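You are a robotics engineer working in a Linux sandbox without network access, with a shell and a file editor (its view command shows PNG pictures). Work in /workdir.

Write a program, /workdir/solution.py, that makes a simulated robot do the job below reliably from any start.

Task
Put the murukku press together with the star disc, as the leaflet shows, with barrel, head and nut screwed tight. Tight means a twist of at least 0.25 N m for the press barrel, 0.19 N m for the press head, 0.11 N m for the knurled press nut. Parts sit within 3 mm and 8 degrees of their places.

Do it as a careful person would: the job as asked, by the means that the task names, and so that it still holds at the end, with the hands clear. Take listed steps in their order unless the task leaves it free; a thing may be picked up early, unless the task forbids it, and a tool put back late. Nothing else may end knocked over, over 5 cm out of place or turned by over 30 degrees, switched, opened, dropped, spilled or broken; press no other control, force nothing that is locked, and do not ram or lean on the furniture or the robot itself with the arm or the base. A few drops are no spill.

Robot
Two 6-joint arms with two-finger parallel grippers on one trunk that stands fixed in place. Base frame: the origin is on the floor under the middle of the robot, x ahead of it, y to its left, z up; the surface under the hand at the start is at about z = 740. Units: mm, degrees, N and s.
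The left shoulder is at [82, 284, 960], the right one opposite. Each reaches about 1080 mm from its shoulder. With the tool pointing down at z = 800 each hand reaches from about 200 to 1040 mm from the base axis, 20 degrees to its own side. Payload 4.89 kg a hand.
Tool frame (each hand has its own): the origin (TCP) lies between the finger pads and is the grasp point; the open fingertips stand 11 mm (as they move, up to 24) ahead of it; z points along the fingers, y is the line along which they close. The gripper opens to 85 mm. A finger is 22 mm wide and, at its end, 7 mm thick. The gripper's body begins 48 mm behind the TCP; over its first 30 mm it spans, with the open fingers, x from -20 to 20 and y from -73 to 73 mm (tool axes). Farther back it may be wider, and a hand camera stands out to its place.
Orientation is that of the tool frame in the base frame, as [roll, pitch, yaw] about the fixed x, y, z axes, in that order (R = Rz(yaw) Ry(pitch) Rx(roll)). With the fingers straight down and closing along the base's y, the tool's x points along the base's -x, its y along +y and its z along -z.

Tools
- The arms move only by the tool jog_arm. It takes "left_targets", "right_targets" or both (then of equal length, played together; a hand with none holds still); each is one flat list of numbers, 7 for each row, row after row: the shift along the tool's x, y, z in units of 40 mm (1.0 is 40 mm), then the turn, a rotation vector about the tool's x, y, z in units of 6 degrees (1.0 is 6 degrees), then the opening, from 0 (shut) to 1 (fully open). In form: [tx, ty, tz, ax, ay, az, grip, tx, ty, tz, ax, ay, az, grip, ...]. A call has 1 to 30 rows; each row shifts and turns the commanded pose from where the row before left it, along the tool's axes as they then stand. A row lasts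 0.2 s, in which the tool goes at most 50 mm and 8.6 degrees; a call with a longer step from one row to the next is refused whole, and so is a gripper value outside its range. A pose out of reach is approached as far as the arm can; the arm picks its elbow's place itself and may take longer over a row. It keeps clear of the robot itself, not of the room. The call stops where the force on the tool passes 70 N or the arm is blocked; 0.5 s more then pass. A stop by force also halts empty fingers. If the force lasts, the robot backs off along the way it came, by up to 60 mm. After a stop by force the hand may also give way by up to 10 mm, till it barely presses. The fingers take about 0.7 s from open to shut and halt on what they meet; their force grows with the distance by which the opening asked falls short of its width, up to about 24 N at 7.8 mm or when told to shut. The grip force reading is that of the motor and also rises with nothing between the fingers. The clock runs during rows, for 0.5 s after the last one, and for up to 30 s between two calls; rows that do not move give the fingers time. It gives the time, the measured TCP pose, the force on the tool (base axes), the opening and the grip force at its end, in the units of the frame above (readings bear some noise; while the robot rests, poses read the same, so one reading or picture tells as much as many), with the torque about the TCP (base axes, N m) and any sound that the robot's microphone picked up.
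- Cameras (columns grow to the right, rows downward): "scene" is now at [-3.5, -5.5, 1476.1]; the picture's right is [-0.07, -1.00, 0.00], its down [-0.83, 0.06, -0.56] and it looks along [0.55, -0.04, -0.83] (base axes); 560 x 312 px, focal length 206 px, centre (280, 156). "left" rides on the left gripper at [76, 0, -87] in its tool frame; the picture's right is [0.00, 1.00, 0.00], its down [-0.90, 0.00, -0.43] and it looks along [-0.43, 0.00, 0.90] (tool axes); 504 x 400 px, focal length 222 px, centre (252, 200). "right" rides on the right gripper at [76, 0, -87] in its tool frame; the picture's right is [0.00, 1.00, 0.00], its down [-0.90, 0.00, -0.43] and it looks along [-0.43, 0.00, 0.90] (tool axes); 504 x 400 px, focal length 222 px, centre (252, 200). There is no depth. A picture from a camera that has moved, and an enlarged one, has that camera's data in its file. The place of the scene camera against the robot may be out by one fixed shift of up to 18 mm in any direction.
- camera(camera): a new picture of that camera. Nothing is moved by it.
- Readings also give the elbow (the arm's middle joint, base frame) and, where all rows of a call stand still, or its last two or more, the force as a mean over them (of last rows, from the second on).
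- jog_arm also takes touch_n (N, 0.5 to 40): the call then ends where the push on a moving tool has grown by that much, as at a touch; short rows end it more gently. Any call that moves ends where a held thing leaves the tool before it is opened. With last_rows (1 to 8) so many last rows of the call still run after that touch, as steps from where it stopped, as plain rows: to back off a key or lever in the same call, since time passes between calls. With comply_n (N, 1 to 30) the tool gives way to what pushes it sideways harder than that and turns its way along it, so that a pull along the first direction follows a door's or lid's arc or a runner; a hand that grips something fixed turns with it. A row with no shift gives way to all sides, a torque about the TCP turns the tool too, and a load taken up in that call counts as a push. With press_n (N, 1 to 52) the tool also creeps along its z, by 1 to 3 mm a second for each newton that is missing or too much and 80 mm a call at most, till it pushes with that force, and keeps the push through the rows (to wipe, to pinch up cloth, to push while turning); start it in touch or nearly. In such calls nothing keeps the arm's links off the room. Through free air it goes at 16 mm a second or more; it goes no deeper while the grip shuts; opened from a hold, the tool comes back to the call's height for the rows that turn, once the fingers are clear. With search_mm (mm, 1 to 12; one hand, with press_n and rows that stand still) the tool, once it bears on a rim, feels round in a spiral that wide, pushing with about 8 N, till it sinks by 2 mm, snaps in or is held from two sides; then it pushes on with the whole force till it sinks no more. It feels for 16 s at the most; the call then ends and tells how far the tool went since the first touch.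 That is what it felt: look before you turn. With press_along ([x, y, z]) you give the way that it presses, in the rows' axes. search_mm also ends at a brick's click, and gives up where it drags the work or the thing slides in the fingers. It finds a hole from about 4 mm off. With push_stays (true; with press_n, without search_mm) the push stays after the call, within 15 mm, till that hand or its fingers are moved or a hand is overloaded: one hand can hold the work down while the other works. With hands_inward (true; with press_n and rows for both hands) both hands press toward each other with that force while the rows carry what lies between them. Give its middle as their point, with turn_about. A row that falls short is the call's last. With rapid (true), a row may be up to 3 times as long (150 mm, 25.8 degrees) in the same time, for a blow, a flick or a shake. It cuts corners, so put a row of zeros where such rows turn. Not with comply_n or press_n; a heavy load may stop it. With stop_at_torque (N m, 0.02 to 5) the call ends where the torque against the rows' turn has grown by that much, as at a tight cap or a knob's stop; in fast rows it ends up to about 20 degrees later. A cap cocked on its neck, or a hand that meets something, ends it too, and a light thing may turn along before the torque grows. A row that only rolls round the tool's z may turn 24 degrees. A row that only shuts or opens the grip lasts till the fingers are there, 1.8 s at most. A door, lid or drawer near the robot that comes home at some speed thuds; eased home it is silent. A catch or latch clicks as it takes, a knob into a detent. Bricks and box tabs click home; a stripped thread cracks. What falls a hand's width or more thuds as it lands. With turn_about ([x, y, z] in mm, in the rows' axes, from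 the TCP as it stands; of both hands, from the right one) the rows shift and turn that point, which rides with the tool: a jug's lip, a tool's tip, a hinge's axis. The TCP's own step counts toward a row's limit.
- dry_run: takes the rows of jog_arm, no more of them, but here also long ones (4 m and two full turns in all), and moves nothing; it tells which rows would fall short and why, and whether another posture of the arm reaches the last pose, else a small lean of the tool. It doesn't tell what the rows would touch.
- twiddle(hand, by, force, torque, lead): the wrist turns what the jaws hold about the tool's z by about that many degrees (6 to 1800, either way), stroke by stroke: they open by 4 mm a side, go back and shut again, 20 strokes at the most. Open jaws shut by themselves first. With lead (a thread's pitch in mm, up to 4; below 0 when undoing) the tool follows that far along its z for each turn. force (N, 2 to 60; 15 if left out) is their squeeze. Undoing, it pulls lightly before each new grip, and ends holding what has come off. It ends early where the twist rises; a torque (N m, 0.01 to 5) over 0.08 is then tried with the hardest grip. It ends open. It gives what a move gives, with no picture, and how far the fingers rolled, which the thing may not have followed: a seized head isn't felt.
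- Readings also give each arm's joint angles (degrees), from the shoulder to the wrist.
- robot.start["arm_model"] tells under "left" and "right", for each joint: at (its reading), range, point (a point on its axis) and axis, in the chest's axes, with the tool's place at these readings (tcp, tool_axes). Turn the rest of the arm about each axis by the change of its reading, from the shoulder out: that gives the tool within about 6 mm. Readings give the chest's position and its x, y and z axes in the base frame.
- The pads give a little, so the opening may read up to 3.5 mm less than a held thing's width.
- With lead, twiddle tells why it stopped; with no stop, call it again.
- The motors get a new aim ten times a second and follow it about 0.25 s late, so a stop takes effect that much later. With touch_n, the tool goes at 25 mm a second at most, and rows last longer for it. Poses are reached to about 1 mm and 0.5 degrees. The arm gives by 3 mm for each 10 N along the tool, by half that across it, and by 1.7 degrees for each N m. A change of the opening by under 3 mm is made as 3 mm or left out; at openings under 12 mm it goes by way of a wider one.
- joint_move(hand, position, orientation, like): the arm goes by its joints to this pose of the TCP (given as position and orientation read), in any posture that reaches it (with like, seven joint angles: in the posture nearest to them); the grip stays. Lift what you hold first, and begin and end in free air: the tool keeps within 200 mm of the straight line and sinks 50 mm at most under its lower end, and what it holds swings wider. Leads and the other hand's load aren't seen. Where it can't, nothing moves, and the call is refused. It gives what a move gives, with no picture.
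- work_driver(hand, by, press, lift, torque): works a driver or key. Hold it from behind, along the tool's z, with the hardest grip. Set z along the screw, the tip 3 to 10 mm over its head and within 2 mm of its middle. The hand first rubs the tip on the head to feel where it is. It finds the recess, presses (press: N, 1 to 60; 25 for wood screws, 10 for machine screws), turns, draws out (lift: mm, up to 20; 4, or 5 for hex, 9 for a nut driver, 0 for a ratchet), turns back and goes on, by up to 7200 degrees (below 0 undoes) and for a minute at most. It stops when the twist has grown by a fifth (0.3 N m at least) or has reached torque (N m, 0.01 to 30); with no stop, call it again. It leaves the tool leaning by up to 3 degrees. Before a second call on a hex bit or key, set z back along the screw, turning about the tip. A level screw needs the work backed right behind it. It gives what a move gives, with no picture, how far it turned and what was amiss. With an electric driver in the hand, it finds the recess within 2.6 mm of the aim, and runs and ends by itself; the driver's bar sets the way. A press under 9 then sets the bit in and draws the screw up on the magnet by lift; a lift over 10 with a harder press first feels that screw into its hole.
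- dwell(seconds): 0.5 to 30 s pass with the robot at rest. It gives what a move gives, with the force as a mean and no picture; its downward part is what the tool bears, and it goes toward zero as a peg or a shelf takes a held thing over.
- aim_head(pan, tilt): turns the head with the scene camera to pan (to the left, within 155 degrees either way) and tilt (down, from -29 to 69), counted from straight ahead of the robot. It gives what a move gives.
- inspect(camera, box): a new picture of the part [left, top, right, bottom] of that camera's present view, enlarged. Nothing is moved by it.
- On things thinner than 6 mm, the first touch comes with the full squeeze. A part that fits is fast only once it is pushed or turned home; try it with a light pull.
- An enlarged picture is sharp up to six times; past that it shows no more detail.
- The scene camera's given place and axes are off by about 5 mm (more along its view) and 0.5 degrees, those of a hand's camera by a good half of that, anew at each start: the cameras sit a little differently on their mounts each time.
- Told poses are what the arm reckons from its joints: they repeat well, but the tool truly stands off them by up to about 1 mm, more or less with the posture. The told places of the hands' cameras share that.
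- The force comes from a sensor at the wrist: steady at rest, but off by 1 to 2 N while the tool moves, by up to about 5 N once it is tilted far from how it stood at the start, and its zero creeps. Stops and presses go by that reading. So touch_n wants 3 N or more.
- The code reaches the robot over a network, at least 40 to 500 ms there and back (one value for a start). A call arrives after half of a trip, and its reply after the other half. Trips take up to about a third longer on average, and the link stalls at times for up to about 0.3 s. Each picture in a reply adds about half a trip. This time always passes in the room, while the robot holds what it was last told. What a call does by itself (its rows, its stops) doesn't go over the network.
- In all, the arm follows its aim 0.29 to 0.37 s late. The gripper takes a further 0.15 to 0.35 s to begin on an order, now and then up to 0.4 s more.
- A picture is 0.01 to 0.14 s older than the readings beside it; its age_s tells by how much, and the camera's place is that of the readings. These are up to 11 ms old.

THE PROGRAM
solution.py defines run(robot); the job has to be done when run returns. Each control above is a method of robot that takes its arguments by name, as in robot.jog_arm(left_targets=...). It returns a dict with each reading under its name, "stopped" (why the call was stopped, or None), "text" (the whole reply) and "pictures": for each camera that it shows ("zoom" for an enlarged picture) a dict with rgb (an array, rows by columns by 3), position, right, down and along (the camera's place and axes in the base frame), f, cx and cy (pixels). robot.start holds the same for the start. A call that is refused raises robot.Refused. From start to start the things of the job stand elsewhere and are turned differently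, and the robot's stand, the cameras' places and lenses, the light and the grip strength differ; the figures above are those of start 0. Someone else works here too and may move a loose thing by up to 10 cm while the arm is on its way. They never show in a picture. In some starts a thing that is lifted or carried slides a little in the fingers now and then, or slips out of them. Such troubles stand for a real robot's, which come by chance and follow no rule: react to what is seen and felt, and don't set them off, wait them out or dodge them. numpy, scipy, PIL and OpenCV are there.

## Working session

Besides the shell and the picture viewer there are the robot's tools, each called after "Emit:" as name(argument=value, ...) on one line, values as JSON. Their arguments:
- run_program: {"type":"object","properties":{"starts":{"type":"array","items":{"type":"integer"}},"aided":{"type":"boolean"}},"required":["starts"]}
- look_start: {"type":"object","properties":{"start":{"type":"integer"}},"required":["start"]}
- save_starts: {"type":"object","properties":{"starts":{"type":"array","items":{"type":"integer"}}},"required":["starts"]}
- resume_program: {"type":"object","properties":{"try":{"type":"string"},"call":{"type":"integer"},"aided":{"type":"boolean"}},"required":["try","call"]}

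Start 0 reads:
time: 0.0
left_position: [603.1, 371.6, 1020.3]
left_orientation: [-180.0, 0.0, -180.0]
left_contact_force: [0.0, 0.0, 0.0]
left_ft_torque: [0.0, 0.0, 0.0]
left_opening: 85.1
left_grip_force: 0.0
left_joint angles: [-9.1, 7.4, 0.0, 100.3, 107.7, 90.0, -9.1]
left_elbow: [115.1, 422.0, 1380.8]
right_position: [652.6, -225.1, 1024.8]
right_orientation: [-180.0, 0.0, -180.0]
right_contact_force: [0.0, 0.0, 0.0]
right_ft_torque: [0.0, 0.0, 0.0]
right_opening: 85.1
right_grip_force: 0.0
right_joint angles: [5.8, 17.8, 0.0, 86.7, 104.5, 90.0, 5.8]
right_elbow: [187.9, -399.9, 1365.2]
chest position: [-0.0, 0.0, 960.2]
chest axes: [[1.0, 0.0, 0.0], [0.0, 1.0, 0.0], [0.0, 0.0, 1.0]]
head pan, tilt: [-3.8, 56.3]
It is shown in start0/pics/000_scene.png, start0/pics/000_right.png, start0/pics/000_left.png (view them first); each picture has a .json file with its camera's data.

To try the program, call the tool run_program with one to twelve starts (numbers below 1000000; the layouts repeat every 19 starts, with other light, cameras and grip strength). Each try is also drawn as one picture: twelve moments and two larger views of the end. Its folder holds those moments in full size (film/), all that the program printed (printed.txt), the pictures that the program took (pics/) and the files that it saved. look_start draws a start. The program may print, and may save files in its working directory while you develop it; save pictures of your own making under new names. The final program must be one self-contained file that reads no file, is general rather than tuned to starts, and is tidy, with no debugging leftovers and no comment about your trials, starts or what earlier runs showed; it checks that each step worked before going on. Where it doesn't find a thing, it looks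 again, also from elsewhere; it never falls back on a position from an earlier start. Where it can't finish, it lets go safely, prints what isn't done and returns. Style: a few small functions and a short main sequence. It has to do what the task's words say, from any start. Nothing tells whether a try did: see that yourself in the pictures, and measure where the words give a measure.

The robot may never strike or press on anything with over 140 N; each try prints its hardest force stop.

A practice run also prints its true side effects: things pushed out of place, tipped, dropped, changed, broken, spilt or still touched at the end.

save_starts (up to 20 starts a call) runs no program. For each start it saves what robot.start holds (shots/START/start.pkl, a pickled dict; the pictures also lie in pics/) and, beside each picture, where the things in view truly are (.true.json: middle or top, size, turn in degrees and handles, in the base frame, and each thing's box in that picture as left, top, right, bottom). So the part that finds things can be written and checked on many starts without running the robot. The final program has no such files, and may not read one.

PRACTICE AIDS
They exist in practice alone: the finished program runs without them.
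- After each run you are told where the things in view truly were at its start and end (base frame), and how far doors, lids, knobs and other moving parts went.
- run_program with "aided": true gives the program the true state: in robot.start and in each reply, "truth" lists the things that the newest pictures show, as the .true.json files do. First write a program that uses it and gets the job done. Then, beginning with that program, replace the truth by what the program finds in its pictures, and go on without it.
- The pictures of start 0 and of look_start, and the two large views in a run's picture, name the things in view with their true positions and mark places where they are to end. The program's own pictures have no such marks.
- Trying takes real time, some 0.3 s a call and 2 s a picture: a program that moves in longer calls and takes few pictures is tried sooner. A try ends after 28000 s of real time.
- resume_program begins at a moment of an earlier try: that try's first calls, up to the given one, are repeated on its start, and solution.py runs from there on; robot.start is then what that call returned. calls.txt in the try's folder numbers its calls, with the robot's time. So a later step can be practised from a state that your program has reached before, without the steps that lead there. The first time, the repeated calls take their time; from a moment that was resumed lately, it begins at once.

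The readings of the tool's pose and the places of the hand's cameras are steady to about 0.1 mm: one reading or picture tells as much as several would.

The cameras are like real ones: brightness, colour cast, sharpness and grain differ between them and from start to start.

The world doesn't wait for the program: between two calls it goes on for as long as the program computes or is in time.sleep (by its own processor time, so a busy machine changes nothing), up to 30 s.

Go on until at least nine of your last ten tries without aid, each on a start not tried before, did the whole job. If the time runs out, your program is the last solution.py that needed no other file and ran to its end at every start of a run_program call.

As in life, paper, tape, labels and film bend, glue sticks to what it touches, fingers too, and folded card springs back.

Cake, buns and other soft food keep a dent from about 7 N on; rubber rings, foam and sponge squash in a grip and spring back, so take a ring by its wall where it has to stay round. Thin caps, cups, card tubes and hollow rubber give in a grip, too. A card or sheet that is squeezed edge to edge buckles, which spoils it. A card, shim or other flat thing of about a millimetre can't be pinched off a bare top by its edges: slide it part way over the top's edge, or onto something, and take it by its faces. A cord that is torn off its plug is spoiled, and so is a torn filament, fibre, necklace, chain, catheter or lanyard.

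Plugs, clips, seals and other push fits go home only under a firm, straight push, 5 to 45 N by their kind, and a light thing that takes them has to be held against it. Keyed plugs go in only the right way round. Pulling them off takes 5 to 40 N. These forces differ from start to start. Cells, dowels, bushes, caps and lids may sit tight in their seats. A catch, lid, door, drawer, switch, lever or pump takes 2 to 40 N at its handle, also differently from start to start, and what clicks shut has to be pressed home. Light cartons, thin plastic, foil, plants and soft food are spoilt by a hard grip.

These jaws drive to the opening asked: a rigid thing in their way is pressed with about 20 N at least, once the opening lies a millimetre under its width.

```bash
cd /workdir; ls -laR . | head -50; cat start0/pics/*.json; nproc; python3 -V
```

```text
.:
total 16
drwxr-xr-x  4 agent agent 4096 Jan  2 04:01 .
drwxr-xr-x 22 root  root  4096 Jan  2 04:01 ..
drwxr-xr-x  2 agent agent 4096 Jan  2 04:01 pics
drwxr-xr-x  3 agent agent 4096 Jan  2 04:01 start0

./pics:
total 8
drwxr-xr-x 2 agent agent 4096 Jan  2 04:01 .
drwxr-xr-x 4 agent agent 4096 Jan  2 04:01 ..

./start0:
total 12
drwxr-xr-x 3 agent agent 4096 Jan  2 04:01 .
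drwxr-xr-x 4 agent agent 4096 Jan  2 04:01 ..
drwxr-xr-x 2 agent agent 4096 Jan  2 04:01 pics

./start0/pics:
total 836
drwxr-xr-x 2 agent agent   4096 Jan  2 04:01 .
drwxr-xr-x 3 agent agent   4096 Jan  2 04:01 ..
-rw-r--r-- 1 agent agent    193 Jan  1  1970 000_left.json
-rw-r--r-- 1 agent agent 280978 Jan  1  1970 000_left.png
-rw-r--r-- 1 agent agent    193 Jan  1  1970 000_right.json
-rw-r--r-- 1 agent agent 275287 Jan  1  1970 000_right.png
-rw-r--r-- 1 agent agent    195 Jan  1  1970 000_scene.json
-rw-r--r-- 1 agent agent 273852 Jan  1  1970 000_scene.png
{"position": [526.8, 372.7, 1107.8], "right": [0.0004, 1.0, 0.0003], "down": [0.9025, -0.0005, 0.4306], "along": [0.4306, 0.0001, -0.9025], "f": 222.1, "cx": 252.0, "cy": 200.0, "age_s": 0.015}{"position": [575.8, -224.2, 1112.6], "right": [0.0002, 1.0, -0.0004], "down": [0.9025, -0.0, 0.4306], "along": [0.4306, -0.0005, -0.9025], "f": 222.1, "cx": 252.0, "cy": 200.0, "age_s": 0.045}{"position": [-3.5, -5.5, 1476.1], "right": [-0.0664, -0.9978, 0.0], "down": [-0.8297, 0.0552, -0.5555], "along": [0.5542, -0.0369, -0.8315], "f": 205.9, "cx": 280.0, "cy": 156.0, "age_s": 0.017}2
Python 3.13.15
```

View /workdir/start0/pics/000_scene.png

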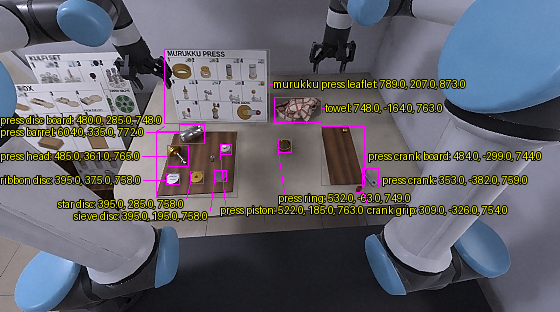

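View /workdir/start0/pics/000_right.png

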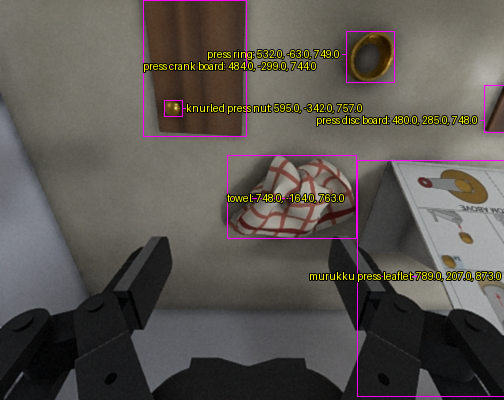

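View /workdir/start0/pics/000_left.png

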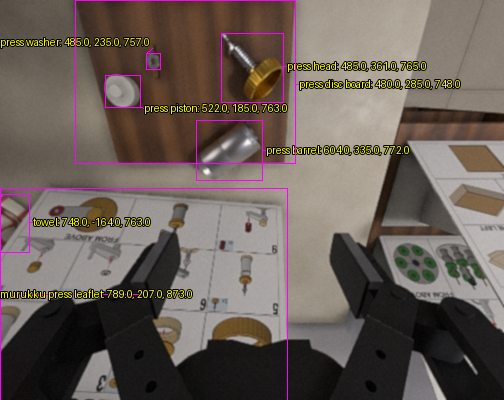

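Emit:
save_starts(starts=[0,1,2,3,4,5,6,7,8,9,10,11,12,13,14,15,16,17,18])

```text
shots/0: start.pkl, pics/000_scene.true.json, pics/000_right.true.json, pics/000_left.true.json
shots/1: start.pkl, pics/000_scene.true.json, pics/000_right.true.json, pics/000_left.true.json
shots/2: start.pkl, pics/000_scene.true.json, pics/000_right.true.json, pics/000_left.true.json
shots/3: start.pkl, pics/000_scene.true.json, pics/000_right.true.json, pics/000_left.true.json
shots/4: start.pkl, pics/000_scene.true.json, pics/000_right.true.json, pics/000_left.true.json
shots/5: start.pkl, pics/000_scene.true.json, pics/000_right.true.json, pics/000_left.true.json
shots/6: start.pkl, pics/000_scene.true.json, pics/000_right.true.json, pics/000_left.true.json
shots/7: start.pkl, pics/000_scene.true.json, pics/000_right.true.json, pics/000_left.true.json
shots/8: start.pkl, pics/000_scene.true.json, pics/000_right.true.json, pics/000_left.true.json
shots/9: start.pkl, pics/000_scene.true.json, pics/000_right.true.json, pics/000_left.true.json
shots/10: start.pkl, pics/000_scene.true.json, pics/000_right.true.json, pics/000_left.true.json
shots/11: start.pkl, pics/000_scene.true.json, pics/000_right.true.json, pics/000_left.true.json
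shots/12: start.pkl, pics/000_scene.true.json, pics/000_right.true.json, pics/000_left.true.json
shots/13: start.pkl, pics/000_scene.true.json, pics/000_right.true.json, pics/000_left.true.json
shots/14: start.pkl, pics/000_scene.true.json, pics/000_right.true.json, pics/000_left.true.json
shots/15: start.pkl, pics/000_scene.true.json, pics/000_right.true.json, pics/000_left.true.json
shots/16: start.pkl, pics/000_scene.true.json, pics/000_right.true.json, pics/000_left.true.json
shots/17: start.pkl, pics/000_scene.true.json, pics/000_right.true.json, pics/000_left.true.json
shots/18: start.pkl, pics/000_scene.true.json, pics/000_right.true.json, pics/000_left.true.json
```

Emit:
look_start(start=1)

```text
time: 0.0
left_position: [647.2, 260.2, 1053.1]
left_orientation: [179.9, 0.0, -180.0]
left_contact_force: [0.0, 0.0, 0.0]
left_ft_torque: [0.0, 0.0, 0.0]
left_opening: 85.3
left_grip_force: 0.1
left_joint angles: [2.5, 14.9, 0.0, 86.2, 101.1, 90.1, 2.5]
left_elbow: [168.9, 408.0, 1371.1]
right_position: [637.0, -174.5, 1072.9]
right_orientation: [180.0, 0.0, -180.0]
right_contact_force: [0.0, 0.0, 0.0]
right_ft_torque: [0.0, 0.0, 0.0]
right_opening: 85.3
right_grip_force: 0.1
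right_joint angles: [10.7, 17.0, 0.0, 80.6, 97.6, 90.0, 10.7]
right_elbow: [181.0, -389.9, 1367.0]
chest position: [-0.0, 0.1, 960.0]
chest axes: [[1.0, 0.0, 0.0], [0.0, 1.0, 0.0], [0.0, 0.0, 1.0]]
head pan, tilt: [-3.4, 59.9]
pictures: runs/002_start1/pics/000_scene.png, runs/002_start1/pics/000_right.png, runs/002_start1/pics/000_left.png
```

```bash
cd /workdir; cat shots/0/pics/000_scene.true.json; echo; cat shots/0/pics/000_left.true.json; echo;  cat shots/0/pics/000_right.true.json; python3 -c "
import pickle
s=pickle.load(open('shots/0/start.pkl','rb'))
for k,v in s.items():
    if k!='pictures': print(k, v)
    else:
        for c,p in v.items(): print(c,{a:(b if a!='rgb' else b.shape) for a,b in p.items()})
"
```

```text
{"time_s": 0.0, "things": [{"name": "press ring", "centre": [532.0, -63.0, 749.0], "size": [57.0, 57.0, 18.0], "yaw": -107.0, "tilt": 0, "foot_top_z": [740.0, 758.0], "box": [278, 139, 291, 152]}, {"name": "star disc", "centre": [395.0, 285.0, 758.0], "size": [47.0, 47.0, 2.0], "yaw": 90.0, "tilt": 0, "foot_top_z": [757.0, 759.0], "box": [190, 171, 203, 183]}, {"name": "press piston", "centre": [522.0, 185.0, 763.0], "size": [41.0, 41.0, 30.0], "yaw": -77.0, "tilt": 0, "foot_top_z": [748.0, 778.0], "box": [220, 144, 231, 154]}, {"name": "press crank", "centre": [353.0, -382.0, 759.0], "size": [70.0, 22.0, 38.0], "yaw": 23.0, "tilt": 0, "foot_top_z": [740.0, 778.0], "box": [362, 168, 378, 187]}, {"name": "press washer", "centre": [485.0, 235.0, 757.0], "size": [18.0, 17.0, 2.0], "yaw": 90.0, "tilt": 0, "foot_top_z": [756.0, 758.0]}, {"name": "crank grip", "centre": [309.0, -326.0, 754.0], "size": [18.0, 17.0, 28.0], "yaw": -150.0, "tilt": 0, "foot_top_z": [740.0, 768.0], "box": [355, 185, 363, 192]}, {"name": "press barrel", "centre": [604.0, 335.0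, 772.0], "size": [48.0, 48.0, 90.0], "yaw": -165.0, "tilt": 90, "foot_top_z": [748.0, 796.0], "box": [179, 124, 204, 143]}, {"name": "press head", "centre": [485.0, 361.0, 765.0], "size": [57.0, 57.0, 90.0], "yaw": -136.0, "tilt": 109, "foot_top_z": [723.0, 807.0], "box": [167, 145, 188, 166]}, {"name": "knurled press nut", "centre": [595.0, -342.0, 757.0], "size": [22.0, 22.0, 18.0], "yaw": 47.0, "tilt": 0, "foot_top_z": [748.0, 766.0]}, {"name": "towel", "centre": [748.0, -164.0, 763.0], "corners": [[667.0, -185.0, 756.0], [808.0, -272.0, 741.0], [780.0, -31.0, 741.0], [706.0, -65.0, 743.0]], "top_z": 808.0, "own_corners": [[807.0, -182.0, 741.0], [778.0, -259.0, 741.0], [778.0, -248.0, 750.0], [782.0, -48.0, 741.0]], "lies_open": 0.23, "box": [274, 97, 321, 122]}, {"name": "murukku press leaflet", "centre": [789.0, 207.0, 873.0], "size": [420.0, 193.0, 265.0], "yaw": -95.0, "tilt": 0, "foot_top_z": [740.0, 1005.0], "box": [164, 49, 269, 123]}, {"name": "press disc board", "centre": [480.0, 285.0, 748.0], "size": [280.0, 300.0, 17.0], "yaw": -90.0, "tilt": 0, "foot_top_z": [740.0, 757.0], "box": [156, 131, 237, 197]}, {"name": "ribbon disc", "centre": [395.0, 375.0, 758.0], "size": [47.0, 47.0, 2.0], "yaw": 90.0, "tilt": 0, "foot_top_z": [757.0, 759.0], "box": [166, 173, 179, 184]}, {"name": "press crank board", "centre": [484.0, -299.0, 744.0], "size": [130.0, 300.0, 8.0], "yaw": -93.0, "tilt": 0, "foot_top_z": [740.0, 748.0], "box": [321, 126, 364, 185]}, {"name": "sieve disc", "centre": [395.0, 195.0, 758.0], "size": [47.0, 47.0, 2.0], "yaw": 90.0, "tilt": 0, "foot_top_z": [757.0, 759.0], "box": [214, 170, 226, 181]}]}
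{"time_s": 0.0, "things": [{"name": "press ring", "centre": [532.0, -63.0, 749.0], "size": [57.0, 57.0, 18.0], "yaw": -107.0, "tilt": 0, "foot_top_z": [740.0, 758.0]}, {"name": "star disc", "centre": [395.0, 285.0, 758.0], "size": [47.0, 47.0, 2.0], "yaw": 90.0, "tilt": 0, "foot_top_z": [757.0, 759.0]}, {"name": "press piston", "centre": [522.0, 185.0, 763.0], "size": [41.0, 41.0, 30.0], "yaw": -77.0, "tilt": 0, "foot_top_z": [748.0, 778.0], "box": [105, 75, 140, 107]}, {"name": "press crank", "centre": [353.0, -382.0, 759.0], "size": [70.0, 22.0, 38.0], "yaw": 23.0, "tilt": 0, "foot_top_z": [740.0, 778.0]}, {"name": "press washer", "centre": [485.0, 235.0, 757.0], "size": [18.0, 17.0, 2.0], "yaw": 90.0, "tilt": 0, "foot_top_z": [756.0, 758.0], "box": [146, 53, 160, 69]}, {"name": "crank grip", "centre": [309.0, -326.0, 754.0], "size": [18.0, 17.0, 28.0], "yaw": -150.0, "tilt": 0, "foot_top_z": [740.0, 768.0]}, {"name": "press barrel", "centre": [604.0, 335.0, 772.0], "size": [48.0, 48.0, 90.0], "yaw": -165.0, "tilt": 90, "foot_top_z": [748.0, 796.0], "box": [196, 120, 262, 180]}, {"name": "press head", "centre": [485.0, 361.0, 765.0], "size": [57.0, 57.0, 90.0], "yaw": -136.0, "tilt": 109, "foot_top_z": [723.0, 807.0], "box": [221, 33, 283, 102]}, {"name": "knurled press nut", "centre": [595.0, -342.0, 757.0], "size": [22.0, 22.0, 18.0], "yaw": 47.0, "tilt": 0, "foot_top_z": [748.0, 766.0]}, {"name": "towel", "centre": [748.0, -164.0, 763.0], "corners": [[667.0, -185.0, 756.0], [808.0, -272.0, 741.0], [780.0, -31.0, 741.0], [706.0, -65.0, 743.0]], "top_z": 808.0, "own_corners": [[807.0, -182.0, 741.0], [778.0, -259.0, 741.0], [778.0, -248.0, 750.0], [782.0, -48.0, 741.0]], "lies_open": 0.23, "box": [0, 194, 29, 252]}, {"name": "murukku press leaflet", "centre": [789.0,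 207.0, 873.0], "size": [420.0, 193.0, 265.0], "yaw": -95.0, "tilt": 0, "foot_top_z": [740.0, 1005.0], "box": [0, 188, 287, 400]}, {"name": "press disc board", "centre": [480.0, 285.0, 748.0], "size": [280.0, 300.0, 17.0], "yaw": -90.0, "tilt": 0, "foot_top_z": [740.0, 757.0], "box": [75, 0, 295, 163]}, {"name": "ribbon disc", "centre": [395.0, 375.0, 758.0], "size": [47.0, 47.0, 2.0], "yaw": 90.0, "tilt": 0, "foot_top_z": [757.0, 759.0]}, {"name": "press crank board", "centre": [484.0, -299.0, 744.0], "size": [130.0, 300.0, 8.0], "yaw": -93.0, "tilt": 0, "foot_top_z": [740.0, 748.0]}, {"name": "sieve disc", "centre": [395.0, 195.0, 758.0], "size": [47.0, 47.0, 2.0], "yaw": 90.0, "tilt": 0, "foot_top_z": [757.0, 759.0]}]}
{"time_s": 0.0, "things": [{"name": "press ring", "centre": [532.0, -63.0, 749.0], "size": [57.0, 57.0, 18.0], "yaw": -107.0, "tilt": 0, "foot_top_z": [740.0, 758.0], "box": [346, 31, 394, 82]}, {"name": "star disc", "centre": [395.0, 285.0, 758.0], "size": [47.0, 47.0, 2.0], "yaw": 90.0, "tilt": 0, "foot_top_z": [757.0, 759.0]}, {"name": "press piston", "centre": [522.0, 185.0, 763.0], "size": [41.0, 41.0, 30.0], "yaw": -77.0, "tilt": 0, "foot_top_z": [748.0, 778.0]}, {"name": "press crank", "centre": [353.0, -382.0, 759.0], "size": [70.0, 22.0, 38.0], "yaw": 23.0, "tilt": 0, "foot_top_z": [740.0, 778.0]}, {"name": "press washer", "centre": [485.0, 235.0, 757.0], "size": [18.0, 17.0, 2.0], "yaw": 90.0, "tilt": 0, "foot_top_z": [756.0, 758.0]}, {"name": "crank grip", "centre": [309.0, -326.0, 754.0], "size": [18.0, 17.0, 28.0], "yaw": -150.0, "tilt": 0, "foot_top_z": [740.0, 768.0]}, {"name": "press barrel", "centre": [604.0, 335.0, 772.0], "size": [48.0, 48.0, 90.0], "yaw": -165.0, "tilt": 90, "foot_top_z": [748.0, 796.0]}, {"name": "press head", "centre":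 [485.0, 361.0, 765.0], "size": [57.0, 57.0, 90.0], "yaw": -136.0, "tilt": 109, "foot_top_z": [723.0, 807.0]}, {"name": "knurled press nut", "centre": [595.0, -342.0, 757.0], "size": [22.0, 22.0, 18.0], "yaw": 47.0, "tilt": 0, "foot_top_z": [748.0, 766.0], "box": [164, 100, 182, 116]}, {"name": "towel", "centre": [748.0, -164.0, 763.0], "corners": [[667.0, -185.0, 756.0], [808.0, -272.0, 741.0], [780.0, -31.0, 741.0], [706.0, -65.0, 743.0]], "top_z": 808.0, "own_corners": [[807.0, -182.0, 741.0], [778.0, -259.0, 741.0], [778.0, -248.0, 750.0], [782.0, -48.0, 741.0]], "lies_open": 0.23, "box": [227, 155, 356, 238]}, {"name": "murukku press leaflet", "centre": [789.0, 207.0, 873.0], "size": [420.0, 193.0, 265.0], "yaw": -95.0, "tilt": 0, "foot_top_z": [740.0, 1005.0], "box": [357, 160, 504, 396]}, {"name": "press disc board", "centre": [480.0, 285.0, 748.0], "size": [280.0, 300.0, 17.0], "yaw": -90.0, "tilt": 0, "foot_top_z": [740.0, 757.0], "box": [484, 85, 504, 132]}, {"name": "ribbon disc", "centre": [395.0, 375.0, 758.0], "size": [47.0, 47.0, 2.0], "yaw": 90.0, "tilt": 0, "foot_top_z": [757.0, 759.0]}, {"name": "press crank board", "centre": [484.0, -299.0, 744.0], "size": [130.0, 300.0, 8.0], "yaw": -93.0, "tilt": 0, "foot_top_z": [740.0, 748.0], "box": [143, 0, 246, 136]}, {"name": "sieve disc", "centre": [395.0, 195.0, 758.0], "size": [47.0, 47.0, 2.0], "yaw": 90.0, "tilt": 0, "foot_top_z": [757.0, 759.0]}]}stopped None
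text time: 0.0
left_position: [603.1, 371.6, 1020.3]
left_orientation: [-180.0, 0.0, -180.0]
left_contact_force: [0.0, 0.0, 0.0]
left_ft_torque: [0.0, 0.0, 0.0]
left_opening: 85.1
left_grip_force: 0.0
left_joint angles: [-9.1, 7.4, 0.0, 100.3, 107.7, 90.0, -9.1]
left_elbow: [115.1, 422.0, 1380.8]
right_position: [652.6, -225.1, 1024.8]
right_orientation: [-180.0, 0.0, -180.0]
right_contact_force: [0.0, 0.0, 0.0]
right_ft_torque: [0.0, 0.0, 0.0]
right_opening: 85.1
right_grip_force: 0.0
right_joint angles: [5.8, 17.8, 0.0, 86.7, 104.5, 90.0, 5.8]
right_elbow: [187.9, -399.9, 1365.2]
chest position: [-0.0, 0.0, 960.2]
chest axes: [[1.0, 0.0, 0.0], [0.0, 1.0, 0.0], [0.0, 0.0, 1.0]]
head pan, tilt: [-3.8, 56.3]
time 0.0
left_position [603.1, 371.6, 1020.3]
left_orientation [-180.0, 0.0, -180.0]
left_contact_force [0.0, 0.0, 0.0]
left_ft_torque [0.0, 0.0, 0.0]
left_opening 85.1
left_grip_force 0.0
left_joint angles [-9.1, 7.4, 0.0, 100.3, 107.7, 90.0, -9.1]
left_elbow [115.1, 422.0, 1380.8]
right_position [652.6, -225.1, 1024.8]
right_orientation [-180.0, 0.0, -180.0]
right_contact_force [0.0, 0.0, 0.0]
right_ft_torque [0.0, 0.0, 0.0]
right_opening 85.1
right_grip_force 0.0
right_joint angles [5.8, 17.8, 0.0, 86.7, 104.5, 90.0, 5.8]
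right_elbow [187.9, -399.9, 1365.2]
chest position [-0.0, 0.0, 960.2]
chest axes [[1.0, 0.0, 0.0], [0.0, 1.0, 0.0], [0.0, 0.0, 1.0]]
head pan, tilt [-3.8, 56.3]
scene {'position': array([  -3.5,   -5.5, 1476.1]), 'right': array([-0.0664, -0.9978,  0.    ]), 'down': array([-0.8297,  0.0552, -0.5555]), 'along': array([ 0.5542, -0.0369, -0.8315]), 'f': 205.9, 'cx': 280.0, 'cy': 156.0, 'age_s': 0.017, 'rgb': (312, 560, 3)}
right {'position': array([ 575.8, -224.2, 1112.6]), 'right': array([ 2.e-04,  1.e+00, -4.e-04]), 'down': array([ 0.9025, -0.    ,  0.4306]), 'along': array([ 4.306e-01, -5.000e-04, -9.025e-01]), 'f': 222.1, 'cx': 252.0, 'cy': 200.0, 'age_s': 0.045, 'rgb': (400, 504, 3)}
left {'position': array([ 526.8,  372.7, 1107.8]), 'right': array([4.e-04, 1.e+00, 3.e-04]), 'down': array([ 9.025e-01, -5.000e-04,  4.306e-01]), 'along': array([ 4.306e-01,  1.000e-04, -9.025e-01]), 'f': 222.1, 'cx': 252.0, 'cy': 200.0, 'age_s': 0.015, 'rgb': (400, 504, 3)}
arm_model {'left': {'at': [-9.13, 7.43, 0.0, 100.27, 107.71, 90.01, -9.13], 'range': [[-170.0, 170.0], [-95.0, 112.0], [0.0, 0.0], [2.0, 164.0], [-66.0, 273.0], [-170.0, 170.0], [-175.0, 175.0]], 'point': [[60.0, 420.0, 0.0], [81.9, 283.7, 0.0], [81.9, 283.7, 0.0], [115.3, 421.8, 421.4], [484.1, 481.1, 302.3], [504.2, 355.7, 302.3], [603.0, 371.6, 202.3]], 'axis': [[0.0, 0.0, -1.0], [-0.1587, 0.9873, 0.0], [0.0, 0.0, 0.0], [-0.1587, 0.9873, 0.0], [0.1587, -0.9873, 0.0], [0.9873, 0.1587, 0.0001], [-0.0001, -0.0001, 1.0]], 'slides': [False, False, False, False, False, False, False], 'tcp': [603.0, 371.6, 60.2], 'tool_axes': [[-1.0, 0.0, -0.0001], [0.0, 1.0, 0.0001], [0.0001, 0.0001, -1.0]]}, 'right': {'at': [5.81, 17.78, 0.0, 86.68, 104.46, 90.03, 5.78], 'range': [[-170.0, 170.0], [-95.0, 112.0], [0.0, 0.0], [2.0, 164.0],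 [-66.0, 273.0], [-170.0, 170.0], [-175.0, 175.0]], 'point': [[60.0, -420.0, 0.0], [46.0, -282.7, 0.0], [46.0, -282.7, 0.0], [188.4, -399.9, 404.7], [566.0, -361.4, 306.9], [553.2, -235.1, 306.9], [652.6, -225.0, 206.9]], 'axis': [[0.0, 0.0, 1.0], [-0.1013, 0.9949, 0.0], [0.0, 0.0, 0.0], [-0.1013, 0.9949, 0.0], [0.1013, -0.9949, 0.0], [-0.9949, -0.1013, 0.0], [0.0001, -0.0006, -1.0]], 'slides': [False, False, False, False, False, False, False], 'tcp': [652.7, -225.1, 64.8], 'tool_axes': [[-1.0, -0.0006, -0.0001], [-0.0006, 1.0, -0.0006], [0.0001, -0.0006, -1.0]]}}
```

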